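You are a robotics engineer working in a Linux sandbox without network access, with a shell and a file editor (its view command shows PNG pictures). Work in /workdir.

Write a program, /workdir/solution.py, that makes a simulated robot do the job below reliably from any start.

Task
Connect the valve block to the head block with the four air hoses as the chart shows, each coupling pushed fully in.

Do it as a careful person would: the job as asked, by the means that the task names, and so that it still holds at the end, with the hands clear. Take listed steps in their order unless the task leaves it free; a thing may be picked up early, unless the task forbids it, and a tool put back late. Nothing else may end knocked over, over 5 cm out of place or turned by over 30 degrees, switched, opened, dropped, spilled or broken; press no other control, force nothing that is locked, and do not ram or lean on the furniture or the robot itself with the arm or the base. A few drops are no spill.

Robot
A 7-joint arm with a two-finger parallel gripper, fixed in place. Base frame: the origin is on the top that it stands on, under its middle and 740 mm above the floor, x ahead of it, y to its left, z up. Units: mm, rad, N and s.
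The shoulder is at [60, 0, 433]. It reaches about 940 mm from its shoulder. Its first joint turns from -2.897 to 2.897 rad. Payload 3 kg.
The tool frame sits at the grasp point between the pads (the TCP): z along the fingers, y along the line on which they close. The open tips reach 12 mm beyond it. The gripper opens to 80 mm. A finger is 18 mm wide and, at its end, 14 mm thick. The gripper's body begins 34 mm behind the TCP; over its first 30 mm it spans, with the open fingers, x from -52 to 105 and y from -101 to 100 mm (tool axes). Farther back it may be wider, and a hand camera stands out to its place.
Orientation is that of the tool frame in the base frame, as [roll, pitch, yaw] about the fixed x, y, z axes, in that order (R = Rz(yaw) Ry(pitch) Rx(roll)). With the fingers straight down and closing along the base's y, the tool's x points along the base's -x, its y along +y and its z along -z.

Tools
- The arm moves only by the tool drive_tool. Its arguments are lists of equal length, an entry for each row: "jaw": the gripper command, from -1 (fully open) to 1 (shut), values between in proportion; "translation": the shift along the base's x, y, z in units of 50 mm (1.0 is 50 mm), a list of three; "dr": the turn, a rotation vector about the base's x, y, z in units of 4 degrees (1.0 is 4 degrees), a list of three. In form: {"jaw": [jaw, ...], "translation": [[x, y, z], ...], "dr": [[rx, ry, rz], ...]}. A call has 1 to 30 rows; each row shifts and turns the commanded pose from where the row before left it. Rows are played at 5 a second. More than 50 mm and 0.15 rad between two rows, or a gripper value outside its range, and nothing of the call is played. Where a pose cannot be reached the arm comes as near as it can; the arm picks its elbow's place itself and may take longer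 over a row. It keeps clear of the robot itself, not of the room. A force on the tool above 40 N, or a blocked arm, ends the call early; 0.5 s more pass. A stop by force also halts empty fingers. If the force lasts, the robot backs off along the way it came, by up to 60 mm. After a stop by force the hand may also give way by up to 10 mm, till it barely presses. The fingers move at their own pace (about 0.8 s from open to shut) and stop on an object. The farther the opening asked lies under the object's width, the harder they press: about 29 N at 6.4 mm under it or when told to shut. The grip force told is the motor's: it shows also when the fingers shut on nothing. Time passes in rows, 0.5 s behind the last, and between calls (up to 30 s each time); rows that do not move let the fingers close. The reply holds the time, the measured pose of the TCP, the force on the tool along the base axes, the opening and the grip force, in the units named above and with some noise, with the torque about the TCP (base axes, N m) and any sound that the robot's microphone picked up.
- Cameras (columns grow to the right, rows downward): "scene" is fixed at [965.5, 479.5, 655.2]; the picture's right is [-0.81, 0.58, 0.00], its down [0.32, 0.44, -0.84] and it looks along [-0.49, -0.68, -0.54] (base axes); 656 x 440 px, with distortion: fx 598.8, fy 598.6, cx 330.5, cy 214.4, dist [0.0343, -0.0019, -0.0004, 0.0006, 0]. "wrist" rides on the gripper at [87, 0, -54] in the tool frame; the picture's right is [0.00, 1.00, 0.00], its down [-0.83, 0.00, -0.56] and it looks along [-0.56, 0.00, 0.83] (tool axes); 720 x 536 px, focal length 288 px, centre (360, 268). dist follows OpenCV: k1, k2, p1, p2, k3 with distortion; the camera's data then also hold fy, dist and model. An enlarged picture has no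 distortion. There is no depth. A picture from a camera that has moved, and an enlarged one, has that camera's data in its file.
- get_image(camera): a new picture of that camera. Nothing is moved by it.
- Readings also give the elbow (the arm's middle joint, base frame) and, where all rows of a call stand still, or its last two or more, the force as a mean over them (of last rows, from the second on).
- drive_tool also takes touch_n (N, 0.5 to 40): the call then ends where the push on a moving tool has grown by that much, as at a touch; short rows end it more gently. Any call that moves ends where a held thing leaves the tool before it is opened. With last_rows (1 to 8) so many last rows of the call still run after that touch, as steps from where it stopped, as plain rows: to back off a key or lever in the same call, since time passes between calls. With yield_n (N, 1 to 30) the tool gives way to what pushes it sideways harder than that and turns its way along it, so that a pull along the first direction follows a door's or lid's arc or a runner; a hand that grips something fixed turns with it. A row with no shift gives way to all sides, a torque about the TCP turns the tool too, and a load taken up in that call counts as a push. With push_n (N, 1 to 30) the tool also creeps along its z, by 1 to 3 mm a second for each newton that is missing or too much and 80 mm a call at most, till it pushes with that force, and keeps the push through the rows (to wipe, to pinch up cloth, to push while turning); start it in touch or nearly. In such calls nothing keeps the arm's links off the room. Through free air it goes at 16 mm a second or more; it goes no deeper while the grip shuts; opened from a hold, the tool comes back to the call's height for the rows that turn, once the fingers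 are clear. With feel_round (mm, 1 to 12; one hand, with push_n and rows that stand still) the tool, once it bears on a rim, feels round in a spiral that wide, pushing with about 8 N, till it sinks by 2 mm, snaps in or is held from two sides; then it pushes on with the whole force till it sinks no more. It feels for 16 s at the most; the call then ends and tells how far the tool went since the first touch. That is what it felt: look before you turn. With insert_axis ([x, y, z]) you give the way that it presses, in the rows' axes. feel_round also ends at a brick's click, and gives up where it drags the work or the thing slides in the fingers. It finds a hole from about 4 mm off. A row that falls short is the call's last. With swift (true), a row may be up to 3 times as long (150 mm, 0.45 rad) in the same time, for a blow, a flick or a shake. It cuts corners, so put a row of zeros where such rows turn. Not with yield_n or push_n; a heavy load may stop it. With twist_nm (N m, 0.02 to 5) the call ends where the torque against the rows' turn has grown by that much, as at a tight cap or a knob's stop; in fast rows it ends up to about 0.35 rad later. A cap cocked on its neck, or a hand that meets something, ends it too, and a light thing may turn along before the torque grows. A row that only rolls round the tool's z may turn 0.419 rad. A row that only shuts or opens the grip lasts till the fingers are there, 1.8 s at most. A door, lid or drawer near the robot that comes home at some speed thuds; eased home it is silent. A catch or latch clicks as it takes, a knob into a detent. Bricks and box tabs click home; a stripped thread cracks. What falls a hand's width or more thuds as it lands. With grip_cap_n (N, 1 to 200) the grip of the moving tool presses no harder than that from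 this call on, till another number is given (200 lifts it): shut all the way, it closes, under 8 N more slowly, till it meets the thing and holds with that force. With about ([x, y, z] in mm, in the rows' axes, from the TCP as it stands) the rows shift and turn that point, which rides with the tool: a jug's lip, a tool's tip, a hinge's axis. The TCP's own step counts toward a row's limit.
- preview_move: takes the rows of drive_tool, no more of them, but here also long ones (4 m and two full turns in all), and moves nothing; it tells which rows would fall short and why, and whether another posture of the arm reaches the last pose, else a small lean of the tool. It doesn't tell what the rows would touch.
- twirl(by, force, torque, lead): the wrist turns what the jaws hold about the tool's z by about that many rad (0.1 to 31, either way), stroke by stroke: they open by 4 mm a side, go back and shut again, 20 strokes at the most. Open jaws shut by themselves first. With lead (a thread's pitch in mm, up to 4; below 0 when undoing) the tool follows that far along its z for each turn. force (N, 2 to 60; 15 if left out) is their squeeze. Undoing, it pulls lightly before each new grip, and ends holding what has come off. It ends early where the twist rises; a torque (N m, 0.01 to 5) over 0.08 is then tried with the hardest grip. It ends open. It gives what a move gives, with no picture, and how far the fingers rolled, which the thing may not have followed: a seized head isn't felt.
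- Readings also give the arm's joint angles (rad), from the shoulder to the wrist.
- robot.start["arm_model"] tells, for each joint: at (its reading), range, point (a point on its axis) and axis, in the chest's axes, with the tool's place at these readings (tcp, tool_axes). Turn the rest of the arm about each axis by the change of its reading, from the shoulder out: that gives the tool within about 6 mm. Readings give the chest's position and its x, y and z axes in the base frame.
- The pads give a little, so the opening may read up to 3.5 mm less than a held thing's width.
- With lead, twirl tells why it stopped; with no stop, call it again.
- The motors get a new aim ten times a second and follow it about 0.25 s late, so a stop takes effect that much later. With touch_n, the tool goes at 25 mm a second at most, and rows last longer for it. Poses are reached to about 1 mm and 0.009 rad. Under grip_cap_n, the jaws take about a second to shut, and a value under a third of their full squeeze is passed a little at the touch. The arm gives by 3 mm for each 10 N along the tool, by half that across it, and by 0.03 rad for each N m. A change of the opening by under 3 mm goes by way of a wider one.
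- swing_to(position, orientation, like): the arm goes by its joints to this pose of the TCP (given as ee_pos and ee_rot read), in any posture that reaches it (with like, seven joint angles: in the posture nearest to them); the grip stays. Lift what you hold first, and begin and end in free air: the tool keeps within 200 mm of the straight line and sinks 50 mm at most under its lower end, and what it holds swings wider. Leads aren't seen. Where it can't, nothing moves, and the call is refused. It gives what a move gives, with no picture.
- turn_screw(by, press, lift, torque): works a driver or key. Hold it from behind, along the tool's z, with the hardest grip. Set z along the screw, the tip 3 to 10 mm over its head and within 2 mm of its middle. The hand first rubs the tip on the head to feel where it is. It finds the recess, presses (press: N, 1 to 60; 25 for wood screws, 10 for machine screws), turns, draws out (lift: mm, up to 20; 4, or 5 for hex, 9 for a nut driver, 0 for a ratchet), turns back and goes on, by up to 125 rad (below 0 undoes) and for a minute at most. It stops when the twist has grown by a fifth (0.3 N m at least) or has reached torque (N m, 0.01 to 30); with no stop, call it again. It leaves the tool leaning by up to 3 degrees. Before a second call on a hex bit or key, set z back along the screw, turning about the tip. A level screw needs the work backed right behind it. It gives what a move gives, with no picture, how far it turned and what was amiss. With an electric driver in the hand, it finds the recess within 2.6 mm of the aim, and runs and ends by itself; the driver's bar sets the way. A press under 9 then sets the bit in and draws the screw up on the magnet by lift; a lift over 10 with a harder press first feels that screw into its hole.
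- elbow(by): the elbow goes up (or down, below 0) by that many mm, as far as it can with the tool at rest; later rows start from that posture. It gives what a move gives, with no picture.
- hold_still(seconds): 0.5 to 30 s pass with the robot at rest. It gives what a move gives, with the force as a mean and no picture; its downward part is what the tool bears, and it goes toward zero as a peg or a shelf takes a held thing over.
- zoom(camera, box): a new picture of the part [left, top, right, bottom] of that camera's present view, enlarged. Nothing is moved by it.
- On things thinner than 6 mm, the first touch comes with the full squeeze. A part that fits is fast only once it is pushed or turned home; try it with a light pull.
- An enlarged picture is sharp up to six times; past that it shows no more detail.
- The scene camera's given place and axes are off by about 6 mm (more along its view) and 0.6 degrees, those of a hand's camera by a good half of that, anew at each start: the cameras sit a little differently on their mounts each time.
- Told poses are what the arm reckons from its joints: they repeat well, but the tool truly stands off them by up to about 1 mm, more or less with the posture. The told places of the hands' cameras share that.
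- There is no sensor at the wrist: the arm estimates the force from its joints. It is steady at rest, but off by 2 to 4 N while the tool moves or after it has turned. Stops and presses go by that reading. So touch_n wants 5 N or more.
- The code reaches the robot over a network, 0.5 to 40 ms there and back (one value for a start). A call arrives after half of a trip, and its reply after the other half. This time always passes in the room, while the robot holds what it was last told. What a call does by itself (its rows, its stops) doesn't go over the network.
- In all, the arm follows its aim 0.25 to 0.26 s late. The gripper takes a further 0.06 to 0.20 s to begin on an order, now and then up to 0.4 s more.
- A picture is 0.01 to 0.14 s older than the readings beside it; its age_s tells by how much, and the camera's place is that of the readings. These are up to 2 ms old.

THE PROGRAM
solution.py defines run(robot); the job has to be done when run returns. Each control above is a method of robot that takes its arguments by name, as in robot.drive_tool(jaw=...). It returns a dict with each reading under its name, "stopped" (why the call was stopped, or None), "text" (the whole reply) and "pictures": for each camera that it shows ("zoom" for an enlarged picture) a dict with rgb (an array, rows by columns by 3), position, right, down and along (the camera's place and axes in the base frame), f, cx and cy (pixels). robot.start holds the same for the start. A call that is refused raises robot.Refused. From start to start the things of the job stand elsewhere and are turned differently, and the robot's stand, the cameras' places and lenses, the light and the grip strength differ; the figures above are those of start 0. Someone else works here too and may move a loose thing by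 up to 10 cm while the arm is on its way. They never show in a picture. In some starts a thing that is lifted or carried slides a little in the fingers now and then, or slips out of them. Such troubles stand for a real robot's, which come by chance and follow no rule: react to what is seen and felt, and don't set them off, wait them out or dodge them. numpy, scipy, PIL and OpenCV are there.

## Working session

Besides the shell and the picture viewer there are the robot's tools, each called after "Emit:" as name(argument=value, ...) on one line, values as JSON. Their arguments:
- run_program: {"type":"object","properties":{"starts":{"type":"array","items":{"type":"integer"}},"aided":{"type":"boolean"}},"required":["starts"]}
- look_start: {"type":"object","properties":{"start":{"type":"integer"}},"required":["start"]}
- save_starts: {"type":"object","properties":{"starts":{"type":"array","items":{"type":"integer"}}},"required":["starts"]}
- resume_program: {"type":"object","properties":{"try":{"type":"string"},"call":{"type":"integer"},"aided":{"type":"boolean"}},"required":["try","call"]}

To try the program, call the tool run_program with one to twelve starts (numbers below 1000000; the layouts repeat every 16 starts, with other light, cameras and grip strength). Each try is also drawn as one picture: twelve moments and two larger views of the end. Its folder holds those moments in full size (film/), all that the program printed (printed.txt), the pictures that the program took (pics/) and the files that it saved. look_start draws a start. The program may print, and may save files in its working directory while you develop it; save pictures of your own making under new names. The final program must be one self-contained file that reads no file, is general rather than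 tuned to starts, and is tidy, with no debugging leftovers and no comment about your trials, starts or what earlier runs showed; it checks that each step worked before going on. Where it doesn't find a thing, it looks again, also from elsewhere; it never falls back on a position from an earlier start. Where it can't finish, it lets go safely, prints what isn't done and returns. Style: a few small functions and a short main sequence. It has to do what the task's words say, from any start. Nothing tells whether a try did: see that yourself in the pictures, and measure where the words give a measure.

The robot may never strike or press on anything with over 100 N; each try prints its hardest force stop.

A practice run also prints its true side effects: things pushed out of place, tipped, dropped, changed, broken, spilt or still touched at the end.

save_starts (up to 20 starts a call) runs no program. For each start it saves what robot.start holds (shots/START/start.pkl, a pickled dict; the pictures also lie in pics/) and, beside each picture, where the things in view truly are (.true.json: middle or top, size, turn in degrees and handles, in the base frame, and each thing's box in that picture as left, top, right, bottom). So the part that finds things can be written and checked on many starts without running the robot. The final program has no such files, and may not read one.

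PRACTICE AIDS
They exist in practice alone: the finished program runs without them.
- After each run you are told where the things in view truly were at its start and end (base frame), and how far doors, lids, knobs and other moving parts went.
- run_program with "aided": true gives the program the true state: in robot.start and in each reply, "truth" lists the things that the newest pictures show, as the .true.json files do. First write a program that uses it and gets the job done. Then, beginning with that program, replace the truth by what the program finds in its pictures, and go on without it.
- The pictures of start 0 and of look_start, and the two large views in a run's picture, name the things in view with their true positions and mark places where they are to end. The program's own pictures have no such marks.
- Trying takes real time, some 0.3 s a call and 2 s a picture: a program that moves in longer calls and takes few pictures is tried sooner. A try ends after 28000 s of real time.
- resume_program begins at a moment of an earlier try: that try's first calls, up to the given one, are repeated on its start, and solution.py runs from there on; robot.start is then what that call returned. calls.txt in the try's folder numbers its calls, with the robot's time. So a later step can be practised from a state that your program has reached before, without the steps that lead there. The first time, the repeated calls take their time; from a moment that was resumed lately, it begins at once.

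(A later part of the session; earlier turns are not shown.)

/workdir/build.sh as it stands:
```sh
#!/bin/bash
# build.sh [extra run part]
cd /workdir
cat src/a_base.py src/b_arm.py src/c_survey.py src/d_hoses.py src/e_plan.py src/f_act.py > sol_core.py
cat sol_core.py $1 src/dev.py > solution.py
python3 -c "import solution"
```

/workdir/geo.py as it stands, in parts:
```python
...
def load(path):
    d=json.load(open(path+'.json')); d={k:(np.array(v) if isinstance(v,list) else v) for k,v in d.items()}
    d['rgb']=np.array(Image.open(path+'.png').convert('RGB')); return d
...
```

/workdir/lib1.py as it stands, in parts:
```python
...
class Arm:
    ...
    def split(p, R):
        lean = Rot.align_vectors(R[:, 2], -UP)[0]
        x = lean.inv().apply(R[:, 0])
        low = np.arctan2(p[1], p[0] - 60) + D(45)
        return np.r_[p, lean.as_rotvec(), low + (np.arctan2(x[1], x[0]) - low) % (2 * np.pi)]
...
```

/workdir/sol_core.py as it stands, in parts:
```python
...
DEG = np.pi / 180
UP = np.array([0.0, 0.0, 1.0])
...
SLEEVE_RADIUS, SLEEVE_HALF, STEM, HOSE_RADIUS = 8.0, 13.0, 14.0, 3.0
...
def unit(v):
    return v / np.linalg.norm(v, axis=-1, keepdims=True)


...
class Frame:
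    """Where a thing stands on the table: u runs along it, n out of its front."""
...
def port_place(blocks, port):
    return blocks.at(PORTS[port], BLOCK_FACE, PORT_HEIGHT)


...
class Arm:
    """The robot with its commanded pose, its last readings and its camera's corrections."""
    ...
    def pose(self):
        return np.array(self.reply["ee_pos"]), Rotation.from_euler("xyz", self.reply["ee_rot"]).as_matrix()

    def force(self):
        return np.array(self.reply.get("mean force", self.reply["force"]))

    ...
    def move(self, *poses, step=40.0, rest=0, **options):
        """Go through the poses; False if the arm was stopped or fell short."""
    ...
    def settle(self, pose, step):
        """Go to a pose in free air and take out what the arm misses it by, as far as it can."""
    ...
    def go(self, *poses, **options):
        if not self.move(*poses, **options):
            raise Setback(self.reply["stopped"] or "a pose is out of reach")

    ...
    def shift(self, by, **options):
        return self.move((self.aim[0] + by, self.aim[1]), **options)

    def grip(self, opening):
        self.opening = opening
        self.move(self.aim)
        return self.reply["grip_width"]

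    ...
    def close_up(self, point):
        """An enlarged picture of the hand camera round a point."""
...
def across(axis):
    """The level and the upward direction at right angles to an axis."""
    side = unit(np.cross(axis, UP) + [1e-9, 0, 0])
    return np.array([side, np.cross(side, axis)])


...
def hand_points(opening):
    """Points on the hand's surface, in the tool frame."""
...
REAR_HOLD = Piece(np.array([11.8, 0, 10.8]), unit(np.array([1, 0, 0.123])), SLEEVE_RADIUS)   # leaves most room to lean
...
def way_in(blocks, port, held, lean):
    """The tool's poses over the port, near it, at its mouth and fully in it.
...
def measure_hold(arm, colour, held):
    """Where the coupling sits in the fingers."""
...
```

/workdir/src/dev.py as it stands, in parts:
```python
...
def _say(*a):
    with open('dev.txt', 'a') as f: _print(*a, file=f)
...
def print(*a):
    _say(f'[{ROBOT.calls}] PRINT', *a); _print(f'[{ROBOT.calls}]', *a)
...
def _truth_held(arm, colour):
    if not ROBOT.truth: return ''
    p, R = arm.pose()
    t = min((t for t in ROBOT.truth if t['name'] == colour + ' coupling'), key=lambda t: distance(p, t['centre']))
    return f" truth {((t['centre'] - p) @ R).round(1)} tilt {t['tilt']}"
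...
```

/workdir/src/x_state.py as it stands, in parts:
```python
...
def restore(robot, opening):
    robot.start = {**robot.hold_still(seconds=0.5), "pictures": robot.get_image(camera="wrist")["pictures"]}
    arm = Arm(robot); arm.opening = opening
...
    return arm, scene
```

```bash
cd /workdir && cat src/c_survey.py src/d_hoses.py
```

```text
# ---------------------------------------------------------------- blocks and chart

def best_match(picture, pattern, feature, step, rectangles):
    """Score, place and rectangle index of the pattern's best match on any of the rectangles."""
    found = []
    for index, (middle, right, down, *size) in enumerate(rectangles):
        view = feature(picture.flat(middle, right, down, *size, step))
        scores = cv2.matchTemplate(view, np.float32(pattern), cv2.TM_CCOEFF_NORMED)
        _, score, _, spot = cv2.minMaxLoc(np.where(scores < 0.999, scores, 0))
        x, y = (spot - (np.array(scores.shape[::-1]) - 1) / 2) * step
        found.append((score, middle + x * right + y * down, index))
    return max(found, key=lambda match: match[0])


def whiteness(rgb):
    return rgb.min(axis=2)


def warmth(rgb):
    return (rgb[..., 0] - rgb[..., 2]) / (rgb.sum(axis=2) + 60)


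def match_blocks(picture, around, reach, angles, step):
    """Score and frame of the best match for the two blocks' white and black top labels."""
    u, n = raster(240, 32, step)
    label = (abs(abs(u) - 120) < 100) & (abs(n) < BLOCK_FACE)
    pattern = np.dstack([np.where(label, np.where(n > -6, 130, 65), 60), np.where(label, 0, 50)])
    planes = [(around + BLOCK_TOP * UP, heading(a), heading(a + 90 * DEG), 240 + reach, 32 + reach)
              for a in angles]
    score, place, index = best_match(picture, pattern, lambda rgb: np.dstack([whiteness(rgb), 300 * warmth(rgb)]),
                                     step, planes)
    return score, Frame(*place[:2], angles[index])


def station(frame, place, yaw, pitch):
    """The tool's pose at this place, yaw and pitch (degrees) in the frame."""
    return outward(frame.at(*place)), attitude(frame.angle + yaw * DEG, pitch * DEG)


def view_from(arm, frame, place, yaw, pitch):
    arm.go(station(frame, place, yaw, pitch), rest=1)
    return arm.picture()


def find_blocks(arm):
    """Sweep the table from high up; confirm each likely match from straight above it."""
    arm.shift((420 - arm.aim[0][2]) * UP)
    for angle in np.array([15, 50, -20, 85, -55]) * DEG:
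        sector = Frame(*(SHOULDER + 420 * heading(angle))[:2], angle)
        picture = view_from(arm, sector, (0, 0, 450), 270, 30)
        _, guess = match_blocks(picture, sector.origin, 420, np.arange(0, 360, 3) * DEG, 4)
        if 250 < np.linalg.norm(guess.origin - SHOULDER) < 620:
            picture = view_from(arm, guess, (0, 30, 340), 270, 25)
            score, blocks = match_blocks(picture, guess.origin, 40, guess.angle + np.arange(-5, 5.1, 0.5) * DEG, 2)
            if score > 0.6:
                return blocks
    raise Setback("the blocks were not found")


def spot_ports(picture, blocks, reach):
    """The pixel of each port whose ring this picture shows."""
    radius = np.hypot(*raster(13, 13, 0.25))
    ring = cv2.GaussianBlur(np.float32((radius > 6) & (radius < 10.5)), (0, 0), 2)
    for port in range(len(PORTS)):
        place = port_place(blocks, port)
        if unit(picture.eye - place) @ blocks.n > 0.25:
            score, place, _ = best_match(picture, ring, warmth, 0.25, [(place, blocks.u, UP, 13 + reach, 13 + reach)])
            if score > 0.8:
                yield port, picture.project(place)


def fit_ports(shots, blocks):
    """The blocks' frame and the camera's mount that explain the ports in all these shots."""
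    def errors(x):
        frame, pictures = Frame(*x[:3]), [Picture(shot, x[3:], 1) for shot in shots]
        misses = [(pictures[i].project(port_place(frame, port)) - pixel) / 0.7 for i, port, pixel in seen]
        return np.r_[np.ravel(misses), x[3:6] / 4, x[6:] / 0.007]

    x = np.r_[blocks.origin[:2], blocks.angle, np.zeros(6)]
    for reach in (20, 4):
        seen = [(i, *spot) for i, shot in enumerate(shots)
                for spot in spot_ports(Picture(shot, x[3:], 1), Frame(*x[:3]), reach)]
        x = least_squares(errors, x, loss="soft_l1", x_scale="jac").x
    if len(seen) < 14 or np.median(abs(errors(x))) > 1.5:
        raise Setback("the ports were not found")
    return Frame(*x[:3]), x[3:]


def measure_blocks(arm, blocks):
    """Look at the ports from all sides: that fixes their places and the camera's corrections."""
    views = (((0, 170, 110), 270, 55), ((50, 120, 120), 350, 0), ((-30, 120, 120), 170, 0),
             ((120, 70, 120), 100, 0), ((-40, 70, 120), 100, 0))
    pictures = [view_from(arm, blocks, *view) for view in views]
    blocks, arm.mount = fit_ports([picture.shot for picture in pictures], blocks)
    return blocks


def match_chart(picture, blocks):
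    """Score and frame of the best match for the chart's table, behind the blocks."""
    def search(frames, reach, step):
        x, y = raster(200, 110, step)
        off_row = np.min([abs(122 - y - row) for row in CHART_ROWS], axis=0)
        in_name = np.any([abs(x - middle) < half for middle, half in CHART_NAMES], axis=0)
        pattern = off_row > np.where(in_name, 19, np.where(abs(x) < 150, 5, -1))
        score, place, index = best_match(picture, pattern, whiteness, step,
                                         [(*chart_face(frame, 0, 122), 200 + reach, 110) for frame in frames])
        frame = frames[index]
        return score, Frame(*frame.at(frame.local(place)[0], 0, 0)[:2], frame.angle)

    def around(frame, offsets, turns):
        return [Frame(*frame.at(0, n, 0)[:2], frame.angle + turn * DEG) for n in offsets for turn in turns]

    _, chart = search(around(blocks, range(-420, -90, 10), range(-24, 25, 4)), 300, 5)
    return search(around(chart, range(-10, 11, 2), range(-4, 5)), 12, 2.5)


def lettering(ink):
    """The light lettering in a grey patch, cut to its outline and scaled to one size."""
    strokes = cv2.threshold(np.uint8(cv2.normalize(ink, None, 0, 255, cv2.NORM_MINMAX)), 0, 1, cv2.THRESH_OTSU)[1]
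    x, y, w, h = cv2.boundingRect(cv2.medianBlur(strokes, 3))
    sized = cv2.resize(ink[y:y + h + 1, x:x + w + 1], (64, 24), interpolation=cv2.INTER_AREA)
    sized = cv2.GaussianBlur(sized, (0, 0), 1.2)
    return unit((sized - sized.mean()).ravel())


def port_labels(picture, blocks):
    """The lettering over each port; what a hose covers counts as blank."""
    labels = []
    for u in PORTS:
        rgb = picture.flat(blocks.at(u, 8, BLOCK_TOP), -blocks.u, blocks.n, 23, 11, 0.4)
        covered = cv2.dilate(sum(coloured(rgb, colour) for colour in HUES), np.ones((9, 9))) > 0
        ink = cv2.morphologyEx(rgb.mean(axis=2), cv2.MORPH_BLACKHAT, np.ones((15, 15)))
        labels.append(lettering(np.where(covered, 0, ink)))
    return np.array(labels)


def read_chart(picture, chart, labels):
    """The two ports of each hose colour: the chart's names are matched to the ports' labels."""
    names = np.array([lettering(whiteness(picture.flat(*chart_face(chart, x, row), half - 4, 16, 0.6)))
                      for row in CHART_ROWS for x, half in CHART_NAMES])
    likeness = names @ labels.T
    ports = linear_sum_assignment(likeness, maximize=True)[1]
    bars = [picture.flat(*chart_face(chart, -30, row), 90, 4, 1) for row in CHART_ROWS]
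    colours = [max(HUES, key=lambda colour: coloured(bar, colour).sum()) for bar in bars]
    plan = {colour: sorted(pair) for colour, pair in zip(colours, ports.reshape(-1, 2).tolist())}
    sound = len(plan) == len(HUES) and all(PORTS[a] > 0 > PORTS[b] for a, b in plan.values())
    return plan if sound and np.median(likeness[range(len(ports)), ports]) > 0.6 else None


def study_chart(arm, blocks):
    """Where the chart stands and what it says. The labels' white sets the colour balance."""
    for u in (30, 130, -20):
        picture = view_from(arm, blocks, (u, 30, 190), 270, 25)
        white = np.median(picture.flat(blocks.at(0, 8, BLOCK_TOP), blocks.u, blocks.n, 210, 11, 1), axis=(0, 1))
        picture.gains = arm.gains = white.mean() / white
        labels = port_labels(picture, blocks)
        picture = view_from(arm, blocks, (u, 80, 260), 270, 70)
        score, chart = match_chart(picture, blocks)
        plan = read_chart(picture, chart, labels) if score > 0.55 else None
        if plan:
            return chart, plan
    raise Setback("the chart could not be read")


# ---------------------------------------------------------------- hoses and couplings

Piece = namedtuple("Piece", "middle axis radius")     # a sleeve (axis toward its stem) or a bit of hose
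Hose = namedtuple("Hose", "line sleeves")             # points along the hose, and its couplings


def across(axis):
    """The level and the upward direction at right angles to an axis."""
    side = unit(np.cross(axis, UP) + [1e-9, 0, 0])
    return np.array([side, np.cross(side, axis)])


def sample(image, pixels):
    return cv2.remap(image, np.float32(pixels), None, cv2.INTER_LINEAR)


def outlines(eye, middles, axes):
    """The rims and flanks of supposed couplings as seen from the eye: points, tangents and weights."""
    angles = np.arange(9, 360, 18) * DEG
    spokes = np.einsum("ak,knc->nac", np.c_[np.cos(angles), np.sin(angles)], across(axes))
    middles, axes = middles[:, None], axes[:, None]
    endwise, sidewise = ((eye - middles) * axes).sum(axis=2), ((eye - middles) * spokes).sum(axis=2)
    for along, radius, *slopes in RIMS:
        facing = [(endwise - along) * np.sin(slope * DEG) + (sidewise - radius) * np.cos(slope * DEG) for slope in slopes]
        visible = np.where(np.minimum(*facing) > 0, np.minimum(np.minimum(*facing) / 20, 0.6), np.maximum(*facing) > 0)
        yield middles + along * axes + radius * spokes, np.roll(spokes, 5, axis=1), visible * np.sqrt(radius)
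    flank = unit(np.cross(axes, eye - middles))
    for side, (along, radius) in product((-1, 1), FLANKS):
        yield middles + along * axes + side * radius * flank, axes, np.full_like(endwise, np.sqrt(radius))


def outline_contrast(picture, image, middles, axes, gap):
    """For each supposed coupling, how clearly the picture shows its outlines."""
    image = cv2.GaussianBlur(image, (0, 0), max(0.6 * gap / picture.pixel_size(middles[0]), 1.0))
    points, tangents, weights = map(np.hstack, zip(*outlines(picture.eye, middles, axes)))
    aside = gap * unit(np.cross(tangents, picture.eye - points))
    step = distance(sample(image, picture.project(points + aside)), sample(image, picture.project(points - aside)))
    return np.mean((np.arctan(step / (0.6 + gap)) - 0.3) * weights, axis=1)


def fit_sleeve(picture, colour, guess, shifts, tilts):
    """The coupling in a close-up, or None. It may be off the guess by about each of the shifts and tilts."""
    def search(first_gap, pitch):
        best = chance.normal(size=(100, len(shifts) + len(tilts)))
        best[:, -1] = pitch + 0.3 * best[:, -1]
        for gap in np.geomspace(first_gap, 0.12, 13):
            tries = chance.multivariate_normal(best.mean(axis=0), 1.8 * np.cov(best.T), 600)
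            middles = guess.middle + tries[:, :len(shifts)] @ shifts
            axes = unit(guess.axis + tries[:, len(shifts):] @ tilts)
            scores = outline_contrast(picture, image, middles, axes, gap) - 0.005 * gap * (tries ** 2).sum(axis=1)
            top = np.argsort(scores)[-30:]
            best = tries[top]
        return scores[top].mean(), Piece(middles[top].mean(axis=0), unit(axes[top].mean(axis=0)), guess.radius)

    chance, shades = np.random.default_rng(0), np.sqrt(np.float32(picture.shot["rgb"]))
    image = np.dstack([shades - 0.5 * shades.mean(axis=2, keepdims=True), picture.mask(colour)])
    global LAST
    LAST, sleeve = max(map(search, (1.5, 0.5, 0.7, 0.7, 0.9, 0.9), (0, 0, -1, 1, -2, 2)), key=lambda found: found[0])
    skin = picture.flat(sleeve.middle, across(sleeve.axis)[0], sleeve.axis, 6, SLEEVE_HALF, 0.5)
    return sleeve if coloured(skin, colour).mean() > 0.4 else None


def crests(pictures, masks, blur, window, slack):
    """Points in space, with their strengths, where the blurred masks have a crest in two views or more."""
    images = [cv2.GaussianBlur(np.float32(mask), (0, 0), blur * p.f / p.eye[2]) for p, mask in zip(pictures, masks)]
    heights, found = np.arange(HOSE_RADIUS, 110, 1.5), [np.zeros((0, 4))]
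    for picture, image in zip(pictures, images):
        rows, columns = np.nonzero((image > 0.4) & (image >= slack * cv2.dilate(image, np.ones((window, window)))))
        if 0 < len(rows) < 30000:
            rays = picture.rays(np.c_[columns, rows])[:, None]
            points = picture.eye + rays * ((heights - picture.eye[2]) / rays[..., 2])[..., None]
            support = np.array([sample(i, p.project(points)) for p, i in zip(pictures, images) if p is not picture])
            best = np.arange(len(rows)), (support.sum(axis=0) - 0.002 * heights).argmax(axis=1)
            found.append(np.c_[points[best], np.minimum(support.max(axis=0)[best], image[rows, columns])])
    found = np.vstack(found)
    return found[found[:, 3] > 0.4]


def orient_sleeve(pictures, masks, middle):
    """How much the pictures look like a coupling at this place, and the coupling."""
    axes = np.array([attitude(yaw * DEG, pitch * DEG)[:, 0] for yaw in range(0, 360, 3) for pitch in range(-60, 45, 4)])
    along, aside, weights = np.transpose(MARKS)
    points = middle + along[:, None] * axes[:, None] + aside[:, None] * across(axes)[0][:, None]
    seen = [sample(cv2.GaussianBlur(np.float32(mask), (0, 0), 1.2), p.project(points)) for p, mask in zip(pictures, masks)]
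    scores = [0, 0.2, 0.4, 0.4] @ np.sort(np.array(seen) @ weights, axis=0) / weights.clip(0).sum() - 0.15 * abs(axes[:, 2])
    axis = axes[scores.argmax()]
    lowest = SLEEVE_RADIUS + SLEEVE_HALF * abs(axis[2])
    return scores.max(), Piece(np.r_[middle[:2], max(middle[2], lowest)], axis, SLEEVE_RADIUS)


def bridged(points):
    """A hose's points, thinned and smoothed, with its hidden stretches filled in."""
    tree, cells = cKDTree(points), np.unique(np.round(points / 4), axis=0) * 4
    line = np.reshape([points[near].mean(axis=0) for near in tree.query_ball_point(cells, 5) if len(near) > 4], (-1, 3))
    heights = np.array([np.median(points[near, 2]) for near in tree.query_ball_point(line, 30)])
    line[:, 2] = np.where(heights < 10, HOSE_RADIUS, heights)
    links = minimum_spanning_tree(distance(line[:, None], line)).tocoo()
    return np.vstack([line] + [np.linspace(line[a], line[b], int(gap / 2))
                               for a, b, gap in zip(links.row, links.col, links.data) if 6 < gap < 70])


def find_hose(pictures, colour, plugged, is_open_space):
    """A hose's centre line and its loose sleeves, from several pictures taken from above."""
    masks = [picture.mask(colour) for picture in pictures]
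    line, bulges = crests(pictures, masks, 2, 3, 0.96)[:, :3], crests(pictures, masks, 7, 13, 1)
    votes = (distance(bulges[:, None, :3], bulges[:, :3]) < 9) @ (bulges[:, 3] - 0.4)
    line, bulges = line[is_open_space(line)], bulges[np.argsort(-votes), :3]
    rated = [(np.inf, sleeve) for sleeve in plugged]
    for bulge in bulges[is_open_space(bulges)]:
        if len(rated) < 8 and all(distance(bulge, s.middle - back * s.axis) > 20 for _, s in rated for back in (0, 45)):
            rated.append(orient_sleeve(pictures, masks, np.median(bulges[distance(bulges, bulge) < 12], axis=0)))
    global RATED
    RATED = rated
    sleeves = [sleeve for score, sleeve in sorted(rated, key=lambda pair: -pair[0])[:2] if score > 0.45]
    for sleeve in sleeves:
        line = line[distance(line, sleeve.middle) > 24]
    return Hose(bridged(line), sleeves[len(plugged):])


def lengths_along(line, start):
    """The length of hose from a place to each point of its line; infinite where the line is broken."""
    gaps, lead = distance(line[:, None], line), distance(line, start)
    return lead.min() + dijkstra(np.where(gaps < 12, gaps, 0), indices=lead.argmin())


def far_end(line, start):
    return line[np.nan_to_num(lengths_along(line, start), posinf=0).argmax()]


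def handles(hose, end, longest):
    """Bits of hose to take it by, from this end on, each with its length of hose to the end."""
    along = lengths_along(hose.line, end)
    for length in range(45, longest, 15):
        near = abs(along - length) < 13
        if near.sum() > 3:
            slope, middle = np.polyfit(length - along[near], hose.line[near], 1)
            if all(distance(middle, sleeve.middle) > 38 for sleeve in hose.sleeves):
                yield length, Piece(middle, unit(slope * [1, 1, 0]), HOSE_RADIUS)
```

```bash
cd /workdir && cat src/x_state.py src/x_probe.py; cat runs/022*/dev.txt; echo ---; cat runs/023*/dev.txt; echo; cat runs/022*/printed.txt runs/023*/printed.txt; cat seq.sh dv.sh; ls runs
```

```text
import re
def restore(robot, opening):
    robot.start = {**robot.hold_still(seconds=0.5), "pictures": robot.get_image(camera="wrist")["pictures"]}
    arm = Arm(robot); arm.opening = opening
    arm.mount, arm.gains = np.array([0.50244, -2.73657, 3.90029, -0.00378, 0.00677, -0.00222]), np.array([0.92388, 1.02924, 1.05706])
    scene = Scene(Frame(*[379.78736, -87.26618, -0.00163]), Frame(*[419.40348, -323.41829, 0.01582])); _B.insert(0, scene.blocks)
    return arm, scene
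def run(robot):
    arm, scene = restore(robot, 0); blocks = scene.blocks
    held = measure_hold(arm, 'yellow', REAR_HOLD)
    way = way_in(blocks, 7, held, 41*DEG); mouth, seated=way[2:]
    arm.move((mouth[0]+15*blocks.u, mouth[1]), step=8)
    arm.settle(mouth, 3)
    a = arm.aim[0]; b = seated[0] + 0.5*UP; out = unit(a - b)
    for left in (10, 7, 5, 3, 2, 1, 0, -1, -2, -3):
        arm.move((b + left*out, seated[1]), step=1, rest=2, touch_n=20)
        if 'snap' in arm.reply['text']: break
    arm.close_up(port_place(blocks,7)); _say(_truth_held(arm,'yellow'))
[3] measure_hold: [15.5 10.8] 7.2 q0.98 truth [16.3  0.8 11.2] tilt 87
[array([197.3, -21. ,  36.8]), array([196. , -36.5,  35.3])] [np.float64(2.1), np.float64(0.6)]
[202.  -21.   36.2] [0.494, 0.691, -0.29, 2.789, 0.686, 0.511, -2.101]
   [7 drive_tool] went: [-0.5, -5.7, 0.0]; stopped in row 3: the force on the tool passed its limit at 40 N (the readings are from after the stop)
[10] push_home: FAILED
False
 truth [16.4  0.8 11.8] tilt 86
---
[3] measure_hold: [15.5 10.8] 7.2 q0.98 truth [16.3  0.8 11.2] tilt 87
 truth [16.7  0.6 11.6] tilt 87

#!/bin/bash
for r in "$@"; do echo -n "$r: "; grep -E "grasp_for|clearing|PRINT|snap|FAILED" /workdir/runs/$r/dev.txt | python3 -c "
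import sys,re
o=[];g=''
for l in sys.stdin:
    n=re.search(r'\[(\d+)',l).group(1)
    if 'grasp_for' in l:
        w=l.split(); g=w[2][0]+w[3]+('s' if 'SLIDE' in l else '')
    elif 'clearing' in l: o.append(f'C{g[0]}@{n}')
    elif 'snap' in l: o.append(g)
    elif 'FAILED' in l: o.append(f'F@{n}')
    else: o.append(f'<{g}@{n} '+' '.join(l.split()[-3:])+'>' if 'again' in l else l.split('PRINT ')[1].strip()[:30])
print(' '.join(o))"; done
#!/bin/bash
# dv.sh run from to
awk -v a=$2 -v b=$3 '{match($0,/\[[0-9]+/); n=substr($0,RSTART+1,RLENGTH-1)+0; if(n>=a&&n<=b) print}' /workdir/runs/$1/dev.txt | sed 's/  */ /g; s/ drive_tool\]/]/; s/grasp_for_port/grasp/; s/look_closely/close/; s/measure_hold/hold/; s/look_over/over/; s/\[ /[/g' | cut -c1-${4:-190}
002_start4
003_start0
004_start0
005_start0
005_start13
005_start3
006_start13
007_start0
008_start11
008_start14
008_start15
008_start4
008_start6
008_start7
008_start9
009_start0
009_start11
009_start7
010_start0
010_start11
010_start7
011_start0
011_start11
011_start7
012_start0
012_start1
012_start11
012_start2
012_start5
012_start7
013_start13
013_start3
013_start4
013_start6
013_start8
013_start9
014_start13
014_start9
015_start13
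016_start10
016_start12
016_start3
016_start4
016_start6
016_start9
017_start13
018_start9
019_start13
020_start13
021_start13
022_start13
023_start13
```

```bash
cd /workdir && python3 - <<'E'
import pickle
for run in ('022_start13','023_start13'):
    L=pickle.load(open(f'runs/{run}/log.pkl','rb'))
    print(run)
    for c,name,kw,rec in L:
        if name=='drive_tool':
            t=[x for x in rec['text'].split('\n') if not x.startswith(('time','ee_','wrist_t','grip_','joint','elbow:','chest','force'))]
            print(c,len(kw['jaw']),rec['ee_pos'],rec['force'],rec['joint angles'],'|'.join(t)[:230])
E
python3 - <<'E'
import pickle
s=pickle.load(open('/workdir/shots/13/start.pkl','rb'))
print(s['arm_model'])
E
```

```text
022_start13
4 5 [211.6, -20.7, 36.8] [-0.6, -0.1, 0.8] [0.508, 0.689, -0.311, 2.77, 0.667, 0.538, -2.089] 
5 9 [202.0, -21.0, 36.2] [0.0, -0.6, 1.5] [0.494, 0.691, -0.29, 2.789, 0.686, 0.511, -2.101] 
7 3 [199.7, -30.4, 35.7] [-0.6, -0.1, 1.8] [0.471, 0.7, -0.302, 2.789, 0.674, 0.508, -2.117] mean force: [-0.32, 5.82, 1.89]|the tool went since the first touch: [-0.5, -5.7, 0.0]|stops so far: 1, the hardest at 40 N|stopped in row 3: the force on the tool passed its limit at 40 N (the readings are from after the stop); t
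8 4 [200.1, -27.1, 36.0] [-1.2, -4.8, -2.0] [0.471, 0.696, -0.295, 2.789, 0.677, 0.511, -2.112] mean force: [-0.79, -5.55, -1.74]|stops so far: 1, the hardest at 40 N
9 3 [200.7, -24.7, 36.3] [0.3, -2.0, -0.6] [0.476, 0.693, -0.293, 2.789, 0.677, 0.513, -2.103] mean force: [0.25, -1.84, -1.14]|stops so far: 1, the hardest at 40 N
10 3 [200.7, -24.7, 36.3] [0.2, -2.1, -0.6] [0.476, 0.693, -0.293, 2.789, 0.677, 0.513, -2.103] mean force: [0.19, -2.0, -0.68]|stops so far: 1, the hardest at 40 N
023_start13
4 5 [211.7, -20.4, 36.5] [-0.7, 0.1, 0.9] [0.515, 0.691, -0.312, 2.77, 0.667, 0.536, -2.091] 
5 7 [202.0, -21.3, 36.3] [0.0, -0.9, 1.8] [0.501, 0.693, -0.293, 2.789, 0.684, 0.511, -2.105] 
6 3 [202.0, -21.2, 36.3] [0.2, -0.7, 1.9] [0.501, 0.693, -0.293, 2.789, 0.684, 0.511, -2.105] 
7 3 [202.0, -21.2, 36.3] [0.2, -0.5, 1.8] [0.501, 0.693, -0.293, 2.789, 0.684, 0.511, -2.105] 
8 9 [202.0, -21.3, 36.3] [0.2, -0.1, -0.3] [0.501, 0.693, -0.293, 2.789, 0.684, 0.511, -2.105] mean force: [0.21, 0.04, -0.29]
9 6 [202.0, -21.3, 36.3] [0.0, 0.0, -0.5] [0.501, 0.693, -0.293, 2.789, 0.684, 0.511, -2.105] mean force: [0.05, 0.05, -0.56]
10 5 [202.0, -21.3, 36.3] [0.0, 0.0, -0.3] [0.501, 0.693, -0.293, 2.789, 0.684, 0.511, -2.105] mean force: [0.08, 0.0, -0.34]
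11 5 [202.0, -21.3, 36.3] [0.3, 0.0, -0.3] [0.501, 0.693, -0.293, 2.789, 0.684, 0.511, -2.105] mean force: [0.18, 0.05, -0.34]
12 3 [202.0, -21.2, 36.3] [0.4, 0.0, -0.2] [0.501, 0.693, -0.293, 2.789, 0.684, 0.511, -2.105] mean force: [0.38, 0.0, -0.18]
13 4 [202.0, -21.2, 36.3] [0.0, 0.1, -0.5] [0.501, 0.693, -0.293, 2.789, 0.684, 0.511, -2.105] mean force: [-0.06, 0.08, -0.43]
14 3 [202.0, -21.3, 36.3] [0.2, 0.1, -0.2] [0.501, 0.693, -0.293, 2.789, 0.684, 0.511, -2.105] mean force: [0.19, 0.1, -0.26]
15 3 [202.0, -21.2, 36.3] [0.2, 0.1, -0.4] [0.501, 0.693, -0.293, 2.789, 0.684, 0.511, -2.105] mean force: [0.18, 0.17, -0.42]
16 4 [202.0, -21.2, 36.3] [0.1, 0.3, -0.2] [0.501, 0.693, -0.293, 2.789, 0.684, 0.511, -2.105] mean force: [0.1, 0.28, -0.22]
17 3 [202.0, -21.3, 36.3] [0.2, -0.1, -0.1] [0.501, 0.693, -0.293, 2.789, 0.684, 0.511, -2.105] mean force: [0.08, -0.07, -0.21]
{'at': [-0.54681, -0.06213, -0.02932, 2.61084, -0.00227, 0.59324, -0.57352], 'range': [[-2.86234, 2.86234], [-1.72788, 1.72788], [-2.86234, 2.86234], [0.10472, 3.03687], [-2.86234, 2.86234], [-0.57596, 3.12414], [-3.64774, 2.07694]], 'point': [[60.0, 0.0, 0.0], [60.0, 0.0, 0.0], [43.2, 10.2, 315.4], [112.3, -34.7, 320.5], [349.9, -188.4, 48.2], [349.9, -188.4, 48.2], [423.7, -236.2, -58.8]], 'axis': [[0.0, 0.0, 1.0], [0.52, 0.8542, 0.0], [-0.0531, 0.0323, 0.9981], [0.5448, 0.8386, 0.0018], [0.4695, -0.3032, -0.8293], [0.5432, 0.8396, 0.0005], [0.0, 0.0006, -1.0]], 'slides': [False, False, False, False, False, False, False], 'tcp': [423.8, -236.1, -158.8], 'tool_axes': [[-1.0, 0.0006, 0.0], [0.0006, 1.0, 0.0006], [0.0, 0.0006, -1.0]]}
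```

```bash
cd /workdir && ls runs/023_start13 runs/023_start13/film; ./dv.sh 020_start13 0 200 200
```

```text
runs/023_start13:
calls.txt
dev.txt
film
film.png
log.pkl
pics
printed.txt
solution.py

runs/023_start13/film:
00_67s.png
01_67s.png
02_73s.png
03_73s.png
04_73s.png
05_80s.png
06_80s.png
07_85s.png
08_85s.png
09_85s.png
10_90s.png
11_90s.png
[15] fit_ports: [379.8 -87.3] -0.09 [0.5 -2.7 3.9] [-0.22 0.39 -0.13]
[24] least_lean: 4 6
[25] least_lean: 5 12
[27] least_lean: 6 18
[38] least_lean: 7 41
[48] over: r -156,-58,9 h168 p4, 380,-73,8 h3 p-0 | y -134,81,9 h177 p4, 364,57,9 h357 p4 | g 136,-130,8 h354 p0, -292,-86,8 h174 p0 | b 208,-177,8 h357 p0, -260,-161,9 h177 p0 chart [40. -236.]
[49] grasp: yellow 7 [11.8 9.9] 2.8 open 34
[54] close: -133,81,9 h177 p-0 q0.82 err [0.1 -0.4 0.5] 0 tilt 90
[55] grasp: yellow 7 [11.1 10.8] 7.1 open 34
[70] least_lean: 7 41
[73] hold: [15.6 10.7] 7.2 q0.98 truth [16.5 0.5 11.1] tilt 87
[84] least_lean: 7 41
 [86] REACH: row 3 (row 3: the arm would meet the robot's body; short by 4.0 mm and 0.0 rad)
[88] PRINT Trying again: a pose is out of reach
 [89] stopped in row 11: touch
 [93 swing_to] heard: thud, thud, thud, thud
[102] over: r -156,-58,10 h171 p0, 379,-72,9 h6 p4 | y | g 136,-130,9 h354 p0, -289,-85,10 h174 p4 | b -258,-161,10 h177 p0, 208,-177,9 h0 p4 chart [40. -234.]
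[102] PRINT Trying again: the yellow hose is not in sight
[114] over: r -157,-58,9 h171 p0, 379,-73,8 h3 p-0 | y | g 135,-130,8 h354 p0, -292,-85,9 h174 p4 | b -260,-161,9 h177 p4, 208,-177,9 h0 p4 chart [40. -236.]
[114] PRINT Not connected: red, blue, yellow, green.
```

```bash
cd /workdir && python3 - <<'E'
import pickle
L=pickle.load(open(f'runs/020_start13/log.pkl','rb'))
for c,name,kw,rec in L:
    if name=='preview_move' and 27<c<39:
        print(c,rec['text'][:420].replace('\n','|'))
E
grep -l "elbow(" runs/*/solution.py; grep -h "elbow(" runs/*/solution.py; cat runs/021*/dev.txt | cut -c1-220 | head -50
```

```text
28 would fall short: row 2, 3, 4, 5 (row 2: joint 4 at its end (1 is at the shoulder); short by 89.0 mm and 0.367 rad; no clear posture reaches the last pose from here)
29 would fall short: row 2, 3, 4, 5 (row 2: the arm would meet the robot's body; short by 58.0 mm and 0.244 rad; no clear posture reaches the last pose from here)
30 would fall short: row 2, 3, 4, 5 (row 2: the arm would meet the robot's body; short by 38.0 mm and 0.157 rad; no clear posture reaches the last pose from here)
31 would fall short: row 3, 4, 5, 6 (row 3: the arm would meet the robot's body; short by 14.0 mm and 0.07 rad; no clear posture reaches the last pose from here; it does with the tool turned by [-0.035, 0.524, -0.052] rad about the base axes)
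32 would fall short: row 4, 5, 6 (row 4: the arm would meet the robot's body; short by 23.0 mm and 0.0 rad; no clear posture reaches the last pose from here; it does with the tool turned by [-0.017, 0.524, -0.035] rad about the base axes)
33 would fall short: row 4, 5, 6 (row 4: the arm would meet the robot's body; short by 17.0 mm and 0.0 rad; no clear posture reaches the last pose from here; it does with the tool turned by [-0.017, 0.524, -0.035] rad about the base axes)
34 would fall short: row 4, 5, 6 (row 4: the arm would meet the robot's body; short by 10.0 mm and 0.0 rad; no clear posture reaches the last pose from here; it does with the tool turned by [-0.314, 0.367, 0.209] rad about the base axes)
35 would fall short: row 4, 5, 6 (row 4: the arm would meet the robot's body; short by 4.0 mm and 0.0 rad; no clear posture reaches the last pose from here; it does with the tool turned by [-0.297, 0.367, 0.209] rad about the base axes)
36 would fall short: row 5, 6 (row 5: the arm would meet the robot's body; short by 40.0 mm and 0.0 rad; no clear posture reaches the last pose from here; it does with the tool turned by [0.0, 0.262, 0.0] rad about the base axes)
37 would fall short: row 5, 6 (row 5: the arm would meet the robot's body; short by 34.0 mm and 0.0 rad; no clear posture reaches the last pose from here; it does with the tool turned by [0.0, 0.262, 0.0] rad about the base axes)
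38 would fall short: row 5, 6 (row 5: the arm would meet the robot's body; short by 29.0 mm and 0.0 rad; no clear posture reaches the last pose from here; it does with the tool turned by [0.0, 0.262, 0.0] rad about the base axes)
runs/009_start0/solution.py
runs/009_start11/solution.py
runs/009_start7/solution.py
runs/010_start0/solution.py
runs/010_start11/solution.py
runs/010_start7/solution.py
runs/011_start0/solution.py
runs/011_start11/solution.py
runs/011_start7/solution.py
    def raise_elbow(self):
            self.reply = self.robot.elbow(by=150)
    arm.raise_elbow()
    def raise_elbow(self):
            self.reply = self.robot.elbow(by=150)
    arm.raise_elbow()
    def raise_elbow(self):
            self.reply = self.robot.elbow(by=150)
    arm.raise_elbow()
    def raise_elbow(self):
            self.reply = self.robot.elbow(by=150)
    arm.raise_elbow()
    def raise_elbow(self):
            self.reply = self.robot.elbow(by=150)
    arm.raise_elbow()
    def raise_elbow(self):
            self.reply = self.robot.elbow(by=150)
    arm.raise_elbow()
    def raise_elbow(self):
            self.reply = self.robot.elbow(by=150)
    arm.raise_elbow()
    def raise_elbow(self):
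            self.reply = self.robot.elbow(by=150)
    arm.raise_elbow()
    def raise_elbow(self):
            self.reply = self.robot.elbow(by=150)
    arm.raise_elbow()cat: 'runs/021*/dev.txt': No such file or directory
```

```bash
cd /workdir && for r in 015_start13 017_start13 021_start13; do echo "== $r"; awk '/^def restore/{f=1} /^# ---- development wrapper/{f=0} f' runs/$r/solution.py | tail -n +7 | head -30; head -c 900 runs/$r/printed.txt; done
```

```text
== 015_start13
== 017_start13
== 021_start13
def run(robot):
    arm, scene = restore(robot, 0); blocks = scene.blocks
    held = measure_hold(arm, 'yellow', REAR_HOLD)
    def margin(q,R,over=15):
        rows = rows_along([arm.aim,(q+40*blocks.u,R),(q-over*blocks.u,R)],150,.6)
        t = robot.preview_move(**arm.arguments(rows))['text']
        m = re.search(r'short by ([\d.]+) mm and ([\d.]+)', t)
        return f'{over-float(m[1]):.0f}'+('' if float(m[2])==0 else f'/{m[2]}') if m else f'>{over}'
    for lean in (41,42):
        way = way_in(blocks, 7, held, lean*DEG)
        _say(lean, [margin(*p) for p in way], margin(*backed(way[2],20)), [p[0].round(1) for p in way[2:]], [(p[0]+hand_points(15)@p[1].T)[:,2].min().round(1) for p in way[2:]])
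    way = way_in(blocks, 7, held, 41*DEG); mouth=way[2]
    arm.move((mouth[0]+15*blocks.u, mouth[1]), step=8)
    arm.move(mouth, step=1)
    _say(arm.pose()[0], arm.reply['joint angles'], arm.reply['text'][-200:])
    robot.hold_still(seconds=0.5)
    robot.zoom(camera='scene', box=[380,130,620,290])


Traceback (most recent call last):
  File "solution.py", line 1078, in run
    _run(ROBOT)
    ~~~~^^^^^^^
  File "solution.py", line 1028, in run
    arm, scene = restore(robot, 0); blocks = scene.blocks
                 ~~~~~~~^^^^^^^^^^
  File "solution.py", line 1023, in restore
    arm = Arm(robot); arm.opening = opening
  File "solution.py", line 188, in __init__
    self.aim = self.pose()
               ~~~~~~~~~^^
  File "solution.py", line 193, in pose
    return np.array(self.reply["ee_pos"]), Rotation.from_euler("xyz", self.reply["ee_rot"]).as_matrix()
                    ~~~~~~~~~~^^^^^^^^^^
KeyError: 'ee_pos'
```

```bash
cd /workdir && cat > src/x_probe.py <<'E'
def run(robot):
    arm = Arm(robot); blocks = Frame(430,-86,0)
    arm.grip(15)
    for lean in (38, 41, 44, 47, 52):
        axes = way_in(blocks, 7, REAR_HOLD, lean*DEG)[-1][1]
        low = (hand_points(15) @ axes.T)[:,2].min()
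        p = np.array([420, 20, -low + 6])
        arm.go((p+30*UP, axes), (p, axes), step=20, rest=2)
        f0 = arm.force()
        arm.move((p - 20*UP, axes), step=1, touch_n=5)
        arm.move(arm.aim, rest=2)
        q, R = arm.pose()
        _say(lean, 'model low', (q + hand_points(15) @ R.T)[:,2].min().round(1), 'z', q[2], 'F', (arm.force()-f0).round(1), arm.reply['wrist_torque'])
        arm.go((p+30*UP, axes))
E
./build.sh src/x_probe.py
```

```text
(no output)
```

Emit:
run_program(starts=[0], aided=true)

```text
start 0: the program ran to its end; ended at 31 s after 21 calls; force stops 0; side effects: none; picture: runs/024_start0/film.png
truly, at the start (base frame, mm): red hose middle [468.0, -189.0, 4.0]; red coupling middle [736.0, -179.0, 8.0], turned 92.0 degrees; red coupling middle [199.0, -196.0, 8.0], turned 92.0 degrees; blue hose middle [540.0, -284.0, 4.0]; blue coupling middle [774.0, -296.0, 8.0], turned 87.0 degrees; blue coupling middle [307.0, -269.0, 8.0], turned 87.0 degrees; yellow hose middle [435.0, -147.0, 4.0]; yellow coupling middle [684.0, -139.0, 8.0], turned 92.0 degrees; yellow coupling middle [186.0, -155.0, 8.0], turned 92.0 degrees; green hose middle [418.0, -231.0, 4.0]; green coupling middle [632.0, -229.0, 8.0], turned 90.0 degrees; green coupling middle [204.0, -229.0, 8.0], turned 90.0 degrees
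truly, at the end (base frame, mm): red hose middle [468.0, -189.0, 4.0]; red coupling middle [736.0, -179.0, 8.0], turned 92.0 degrees; blue hose middle [540.0, -284.0, 4.0]; blue coupling middle [774.0, -296.0, 8.0], turned 87.0 degrees; yellow hose middle [435.0, -147.0, 4.0]; yellow coupling middle [684.0, -139.0, 8.0], turned 92.0 degrees; green hose middle [418.0, -231.0, 4.0]; green coupling middle [632.0, -229.0, 8.0], turned 90.0 degrees; hose chart middle [377.0, -429.0, 133.0], turned -174.0 degrees
```

```bash
cd /workdir && cat runs/024*/dev.txt
```

```text
   [3 drive_tool] stopped in row 8: touch
38 model low 0.1 z 30.5 F [ 1.5 -3.8  4.2] [0.28, -0.06, 0.03]
   [7 drive_tool] stopped in row 8: touch
41 model low 0.7 z 35.8 F [-1.6  2.5 -5.3] [-0.06, -0.02, 0.2]
   [11 drive_tool] stopped in row 8: touch
44 model low 0.6 z 39.8 F [-4.9 -4.5  5.8] [0.08, -0.34, -0.11]
   [15 drive_tool] stopped in row 8: touch
47 model low 1.0 z 45.0 F [ 2.8  1.6 -0.8] [0.11, 0.11, -0.07]
   [19 drive_tool] stopped in row 7: touch
52 model low 0.9 z 53.0 F [ 1.4 -1.6  1.9] [-0.1, -0.1, -0.15]
```

```bash
cd /workdir && cat > src/x_probe.py <<'E'
def run(robot):
    arm, scene = restore(robot, 0); blocks = scene.blocks
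    held = measure_hold(arm, 'yellow', REAR_HOLD)
    way = way_in(blocks, 7, held, 41*DEG); mouth, seated=way[2:]
    arm.move((mouth[0]+15*blocks.u, mouth[1]), step=8)
    arm.settle(mouth, 3)
    out = unit(blocks.n + 0.24*blocks.u + 0.06*UP)
    for d in (5, 3, 3, 2, 2, 2, 2, 2, 2):
        arm.shift(-d*out, step=1, rest=2, touch_n=20)
        _say(arm.pose()[0], arm.force(), arm.reply['wrist_torque'])
        if 'snap' in arm.reply['text'] or np.linalg.norm(arm.force())>22: break
    arm.close_up(port_place(blocks,7)); _say(_truth_held(arm,'yellow'))
E
./build.sh "src/x_state.py src/x_probe.py"
```

```text
(no output)
```

Emit:
resume_program(try="020_start13", call=73, aided=true)

```text
start 13: the program ran to its end; ended at 85 s after 14 calls; force stops 0; side effects: yellow hose b is still touched; picture: runs/025_start13/film.png
truly, at the start (base frame, mm): red hose middle [490.0, -168.0, 4.0]; red coupling middle [758.0, -160.0, 8.0], turned 94.0 degrees; red coupling middle [223.0, -146.0, 8.0], turned 80.0 degrees; blue hose middle [355.0, -258.0, 4.0]; blue coupling middle [589.0, -265.0, 8.0], turned 88.0 degrees; blue coupling middle [121.0, -249.0, 8.0], turned 88.0 degrees; yellow hose middle [495.0, -18.0, 4.0]; yellow coupling middle [743.0, -30.0, 8.0], turned 87.0 degrees; yellow coupling middle [246.0, -6.0, 8.0], turned 87.0 degrees; green hose middle [304.0, -197.0, 4.0]; green coupling middle [517.0, -218.0, 8.0], turned 84.0 degrees; green coupling middle [91.0, -173.0, 8.0], turned 85.0 degrees; hose chart middle [423.0, -418.0, 133.0], turned -179.0 degrees
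truly, at the end (base frame, mm): red hose middle [490.0, -168.0, 4.0]; red coupling middle [758.0, -160.0, 8.0], turned 94.0 degrees; red coupling middle [223.0, -146.0, 8.0], turned 80.0 degrees; blue hose middle [355.0, -258.0, 4.0]; blue coupling middle [589.0, -265.0, 8.0], turned 88.0 degrees; yellow hose middle [369.0, 64.0, 11.0]; yellow coupling middle [607.0, 44.0, 8.0], turned 75.0 degrees; yellow coupling middle [191.0, -47.0, 27.0], turned 176.0 degrees; green hose middle [304.0, -197.0, 4.0]; green coupling middle [517.0, -218.0, 8.0], turned 84.0 degrees; hose chart middle [423.0, -418.0, 133.0], turned -179.0 degrees
```

```bash
cd /workdir && cat runs/025*/dev.txt; ls runs/025*/pics
```

```text
[3] measure_hold: [15.5 10.8] 7.2 q0.98 truth [16.3  0.8 11.2] tilt 87
[199.5 -25.4  35.5] [-2.34  1.83 -0.63] [-0.04, 0.04, -0.13]
[199.8 -27.1  35.7] [-1.58  5.26 -1.32] [0.0, -0.01, -0.25]
[199.5 -30.1  35.6] [-1.94  8.11 -0.22] [0.09, 0.17, -0.17]
[199.5 -30.1  35.7] [-0.76 14.57  0.46] [0.04, -0.03, -0.12]
[199.3 -30.5  35.9] [ 1.28 21.72  0.57] [0.22, 0.06, -0.16]
[199.  -31.3  35.7] [ 0.14 24.66  2.97] [0.01, 0.02, -0.09]
 truth [15.8  0.3 11.7] tilt 86
085_zoom.json
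085_zoom.png
087_wrist.json
087_wrist.png
088_zoom.json
088_zoom.png
102_zoom.json
102_zoom.png
```

```bash
cd /workdir && python3 -c "
import cv2,numpy as np
a=cv2.imread('runs/025_start13/pics/102_zoom.png');b=cv2.imread('runs/025_start13/pics/088_zoom.png')
print(a.shape)
cv2.imwrite('v/m.png',np.hstack([cv2.resize(x,(640,474)) for x in (a,b)]))"; ./dv.sh 018_start9 0 200 170; ./dv.sh 016_start3 40 130 170
```

```text
(536, 720, 3)
0 0 L36: z6.7 n3.5 u>15,6 | L39: z1.5 n3.5 u>15,>15 | L41: z-1.9 n3.5 u>15,>15 | L43: z-5.3 n3.5 u>15,>15
6 0 L36: z5.0 n8.3 u>15,-1 | L39: z-0.1 n8.3 u>15,6 | L41: z-3.5 n8.3 u>15,10 | L43: z-6.8 n8.3 u>15,>15
6 3 L36: z7.0 n5.4 u>15,7 | L39: z1.8 n5.4 u>15,>15 | L41: z-1.7 n5.4 u>15,>15 | L43: z-5.1 n5.4 u>15,>15
6 6 L36: z8.8 n2.4 u>15,>15 | L39: z3.6 n2.4 u>15,>15 | L41: z0.1 n2.4 u>15,>15 | L43: z-3.4 n2.4 u>15,>15
6 7.5 L36: z9.0 n-0.1 u>15,>15 | L39: z3.7 n-0.3 u>15,>15 | L41: z0.2 n-0.5 u>15,>15 | L43: z-3.3 n-0.7 u>15,>15
10 7.5 L36: z8.7 n4.1 u>15,>15 | L39: z3.4 n4.1 u>15,>15 | L41: z-0.1 n4.1 u>15,>15 | L43: z-3.5 n4.1 u>15,>15
10 10 L36: z10.2 n1.5 u>15,>15 | L39: z4.9 n1.5 u>15,>15 | L41: z1.3 n1.5 u>15,>15 | L43: z-2.2 n1.5 u>15,>15
[40] over: r -135,-83,9 h177 p-0, 396,-23,10 h15 p0 | y 249,-78,8 h345 p0, -240,-70,9 h198 p4 | g 195,-132,10 h360 p0, -233,-142,8 h180 p0 | b -149,-186,8 h186 p0, 318,-1
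[41] grasp: yellow 2 [4.8 6.1] -0.0 open 34 SLIDE 85
[41] grasp: yellow 7 none
[46] close: 248,-78,9 h343 p-1 q0.96 err [1.7 -0.5 1.3] -0 tilt 88
[47] grasp: yellow 2 [4.7 4.8] 1.1 open 34 SLIDE 75
[52] PRINT Trying again: the fingers did not get hold
[67] over: r -53,-104,10 h174 p0, 473,-35,8 h18 p0 | y -168,-54,9 h183 p4, 313,-118,8 h333 p0 | g 196,-134,10 h360 p0, -232,-141,10 h180 p0 | b -147,-185,9 h186 p0, 319,-
[67] grasp: yellow 7 none
[68] grasp: yellow 2 [9. 9.2] 10.0 open 28
[71] close: 312,-115,10 h333 p-1 q0.86 err [1.3 -1.1 1.5] -1 tilt 88
[72] grasp: yellow 2 [6.1 8.2] -8.7 open 28
[81] hold: [6.2 9.6] -9.7 q0.77 truth [6.6 0.4 9.8] tilt 91
 [83] went: [4.4, -4.2, 0.5]; heard: snap sank
[97] over: r -53,-103,11 h174 p0, 474,-35,8 h18 p0 | y -197,-128,9 h195 p4 | g 195,-134,10 h360 p0, -233,-143,9 h180 p4 | b -150,-186,9 h186 p0, 317,-167,11 h357 p4 chart
[98] grasp: yellow 7 [9.9 8.5] 6.0 open 27 SLIDE 44
[103] close: -195,-125,9 h194 p0 q0.89 err [0.8 -0.5 1.2] 0 tilt 90
[104] grasp: yellow 7 [3.8 7.1] 9.7 open 27 SLIDE 51
 [107] stopped in row 10: touch
[107] PRINT Trying again: the hand met something on its way down
[119] over: r -52,-104,12 h177 p-0, 470,-34,9 h18 p0 | y -189,-138,9 h198 p4 | g 197,-134,12 h360 p0, -230,-154,10 h183 p0 | b -150,-186,9 h186 p0, 317,-168,10 h357 p4 ch
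[120] grasp: yellow 7 [9.9 8.5] 6.0 open 27 SLIDE 53
[125] close: -190,-137,9 h199 p0 q0.89 err [1.1 -0.4 1. ] 0 tilt 90
[126] grasp: yellow 7 [3.8 7.3] 9.7 open 27 SLIDE 59
```

View /workdir/v/m.png

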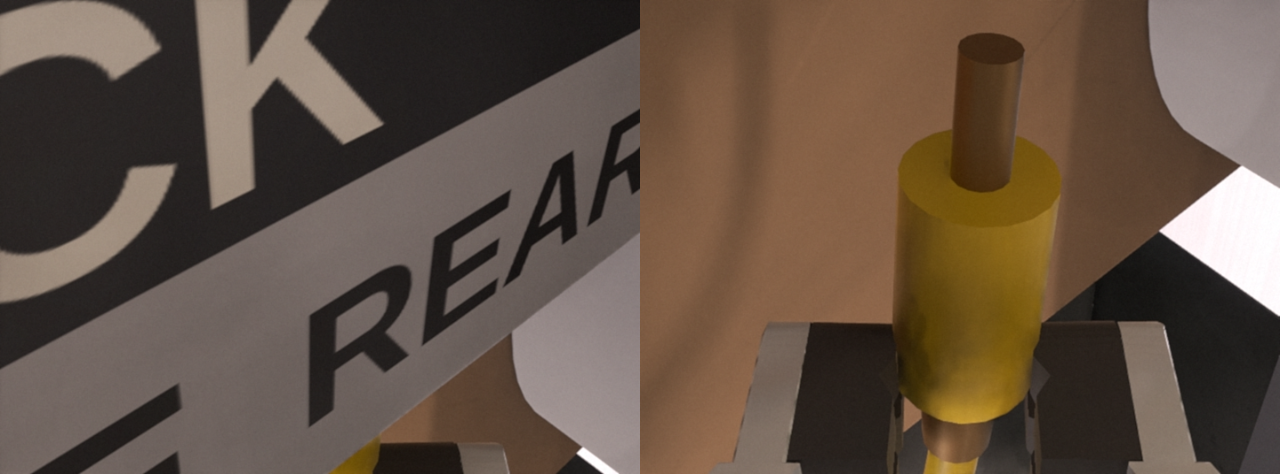

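```bash
cd /workdir && cat > src/x_probe.py <<'E'
def run(robot):
    arm, scene = restore(robot, 0); blocks = scene.blocks
    held = measure_hold(arm, 'yellow', REAR_HOLD)
    port, lean = 5, 15*DEG
    for slant, du, dz in ((0,0,0),(0,1.5,0),(0,0,-1.5),(7,0,0),(7,0,-1),(7,1.5,0),(12,0,0),(4,0,0)):
        up = np.cos(lean) * UP + np.sin(lean) * blocks.u
        out = unit(blocks.n + slant*DEG * up)
        axes = Rotation.align_vectors([-out, up], [held.axis, -across(held.axis)[1]], [1e6, 1])[0].as_matrix()
        seated = port_place(blocks, port) - 9*blocks.n + (9+SLEEVE_HALF) * out - axes @ held.middle + du*blocks.u + dz*UP
        arm.go((seated+25*out, axes), step=15)
        arm.settle((seated+16*out, axes), 5)
        f0 = arm.force(); o=[]
        for d in (8, 2.5, 2, 1.5, 1.5, 1.5,1.5):
            arm.shift(-d*out, step=2, rest=2)
            left = (arm.pose()[0]-seated)@out; F=arm.force()-f0
            o.append(f'{left:.1f}:{F[0]:.0f},{F[1]:.0f},{F[2]:.0f}')
            if left<3.5 or F[1]>22: break
        _say(slant,du,dz,' '.join(o))
        arm.aim = arm.pose()
        if not arm.move((seated+38*out, axes), step=3, rest=1, touch_n=25): break
        held = measure_hold(arm, 'yellow', held)
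E
./build.sh "src/x_state.py src/x_probe.py"
```

```text
(no output)
```

Emit:
resume_program(try="020_start13", call=73, aided=true)

```text
start 13: the program ran to its end; ended at 199 s after 97 calls; force stops 0; side effects: yellow hose b is still touched; picture: runs/026_start13/film.png
truly, at the start (base frame, mm): red hose middle [490.0, -168.0, 4.0]; red coupling middle [758.0, -160.0, 8.0], turned 94.0 degrees; red coupling middle [223.0, -146.0, 8.0], turned 80.0 degrees; blue hose middle [355.0, -258.0, 4.0]; blue coupling middle [589.0, -265.0, 8.0], turned 88.0 degrees; blue coupling middle [121.0, -249.0, 8.0], turned 88.0 degrees; yellow hose middle [495.0, -18.0, 4.0]; yellow coupling middle [743.0, -30.0, 8.0], turned 87.0 degrees; yellow coupling middle [246.0, -6.0, 8.0], turned 87.0 degrees; green hose middle [304.0, -197.0, 4.0]; green coupling middle [517.0, -218.0, 8.0], turned 84.0 degrees; green coupling middle [91.0, -173.0, 8.0], turned 85.0 degrees; hose chart middle [423.0, -418.0, 133.0], turned -179.0 degrees
truly, at the end (base frame, mm): red hose middle [490.0, -168.0, 4.0]; red coupling middle [758.0, -160.0, 8.0], turned 94.0 degrees; blue hose middle [355.0, -258.0, 4.0]; blue coupling middle [589.0, -265.0, 8.0], turned 88.0 degrees; blue coupling middle [121.0, -249.0, 8.0], turned 88.0 degrees; yellow hose middle [425.0, 105.0, 7.0]; yellow coupling middle [629.0, 35.0, 8.0], turned 49.0 degrees; yellow coupling middle [285.0, -19.0, 30.0], turned 180.0 degrees; green hose middle [304.0, -197.0, 4.0]; green coupling middle [517.0, -218.0, 8.0], turned 84.0 degrees; hose chart middle [423.0, -418.0, 133.0], turned -179.0 degrees
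```

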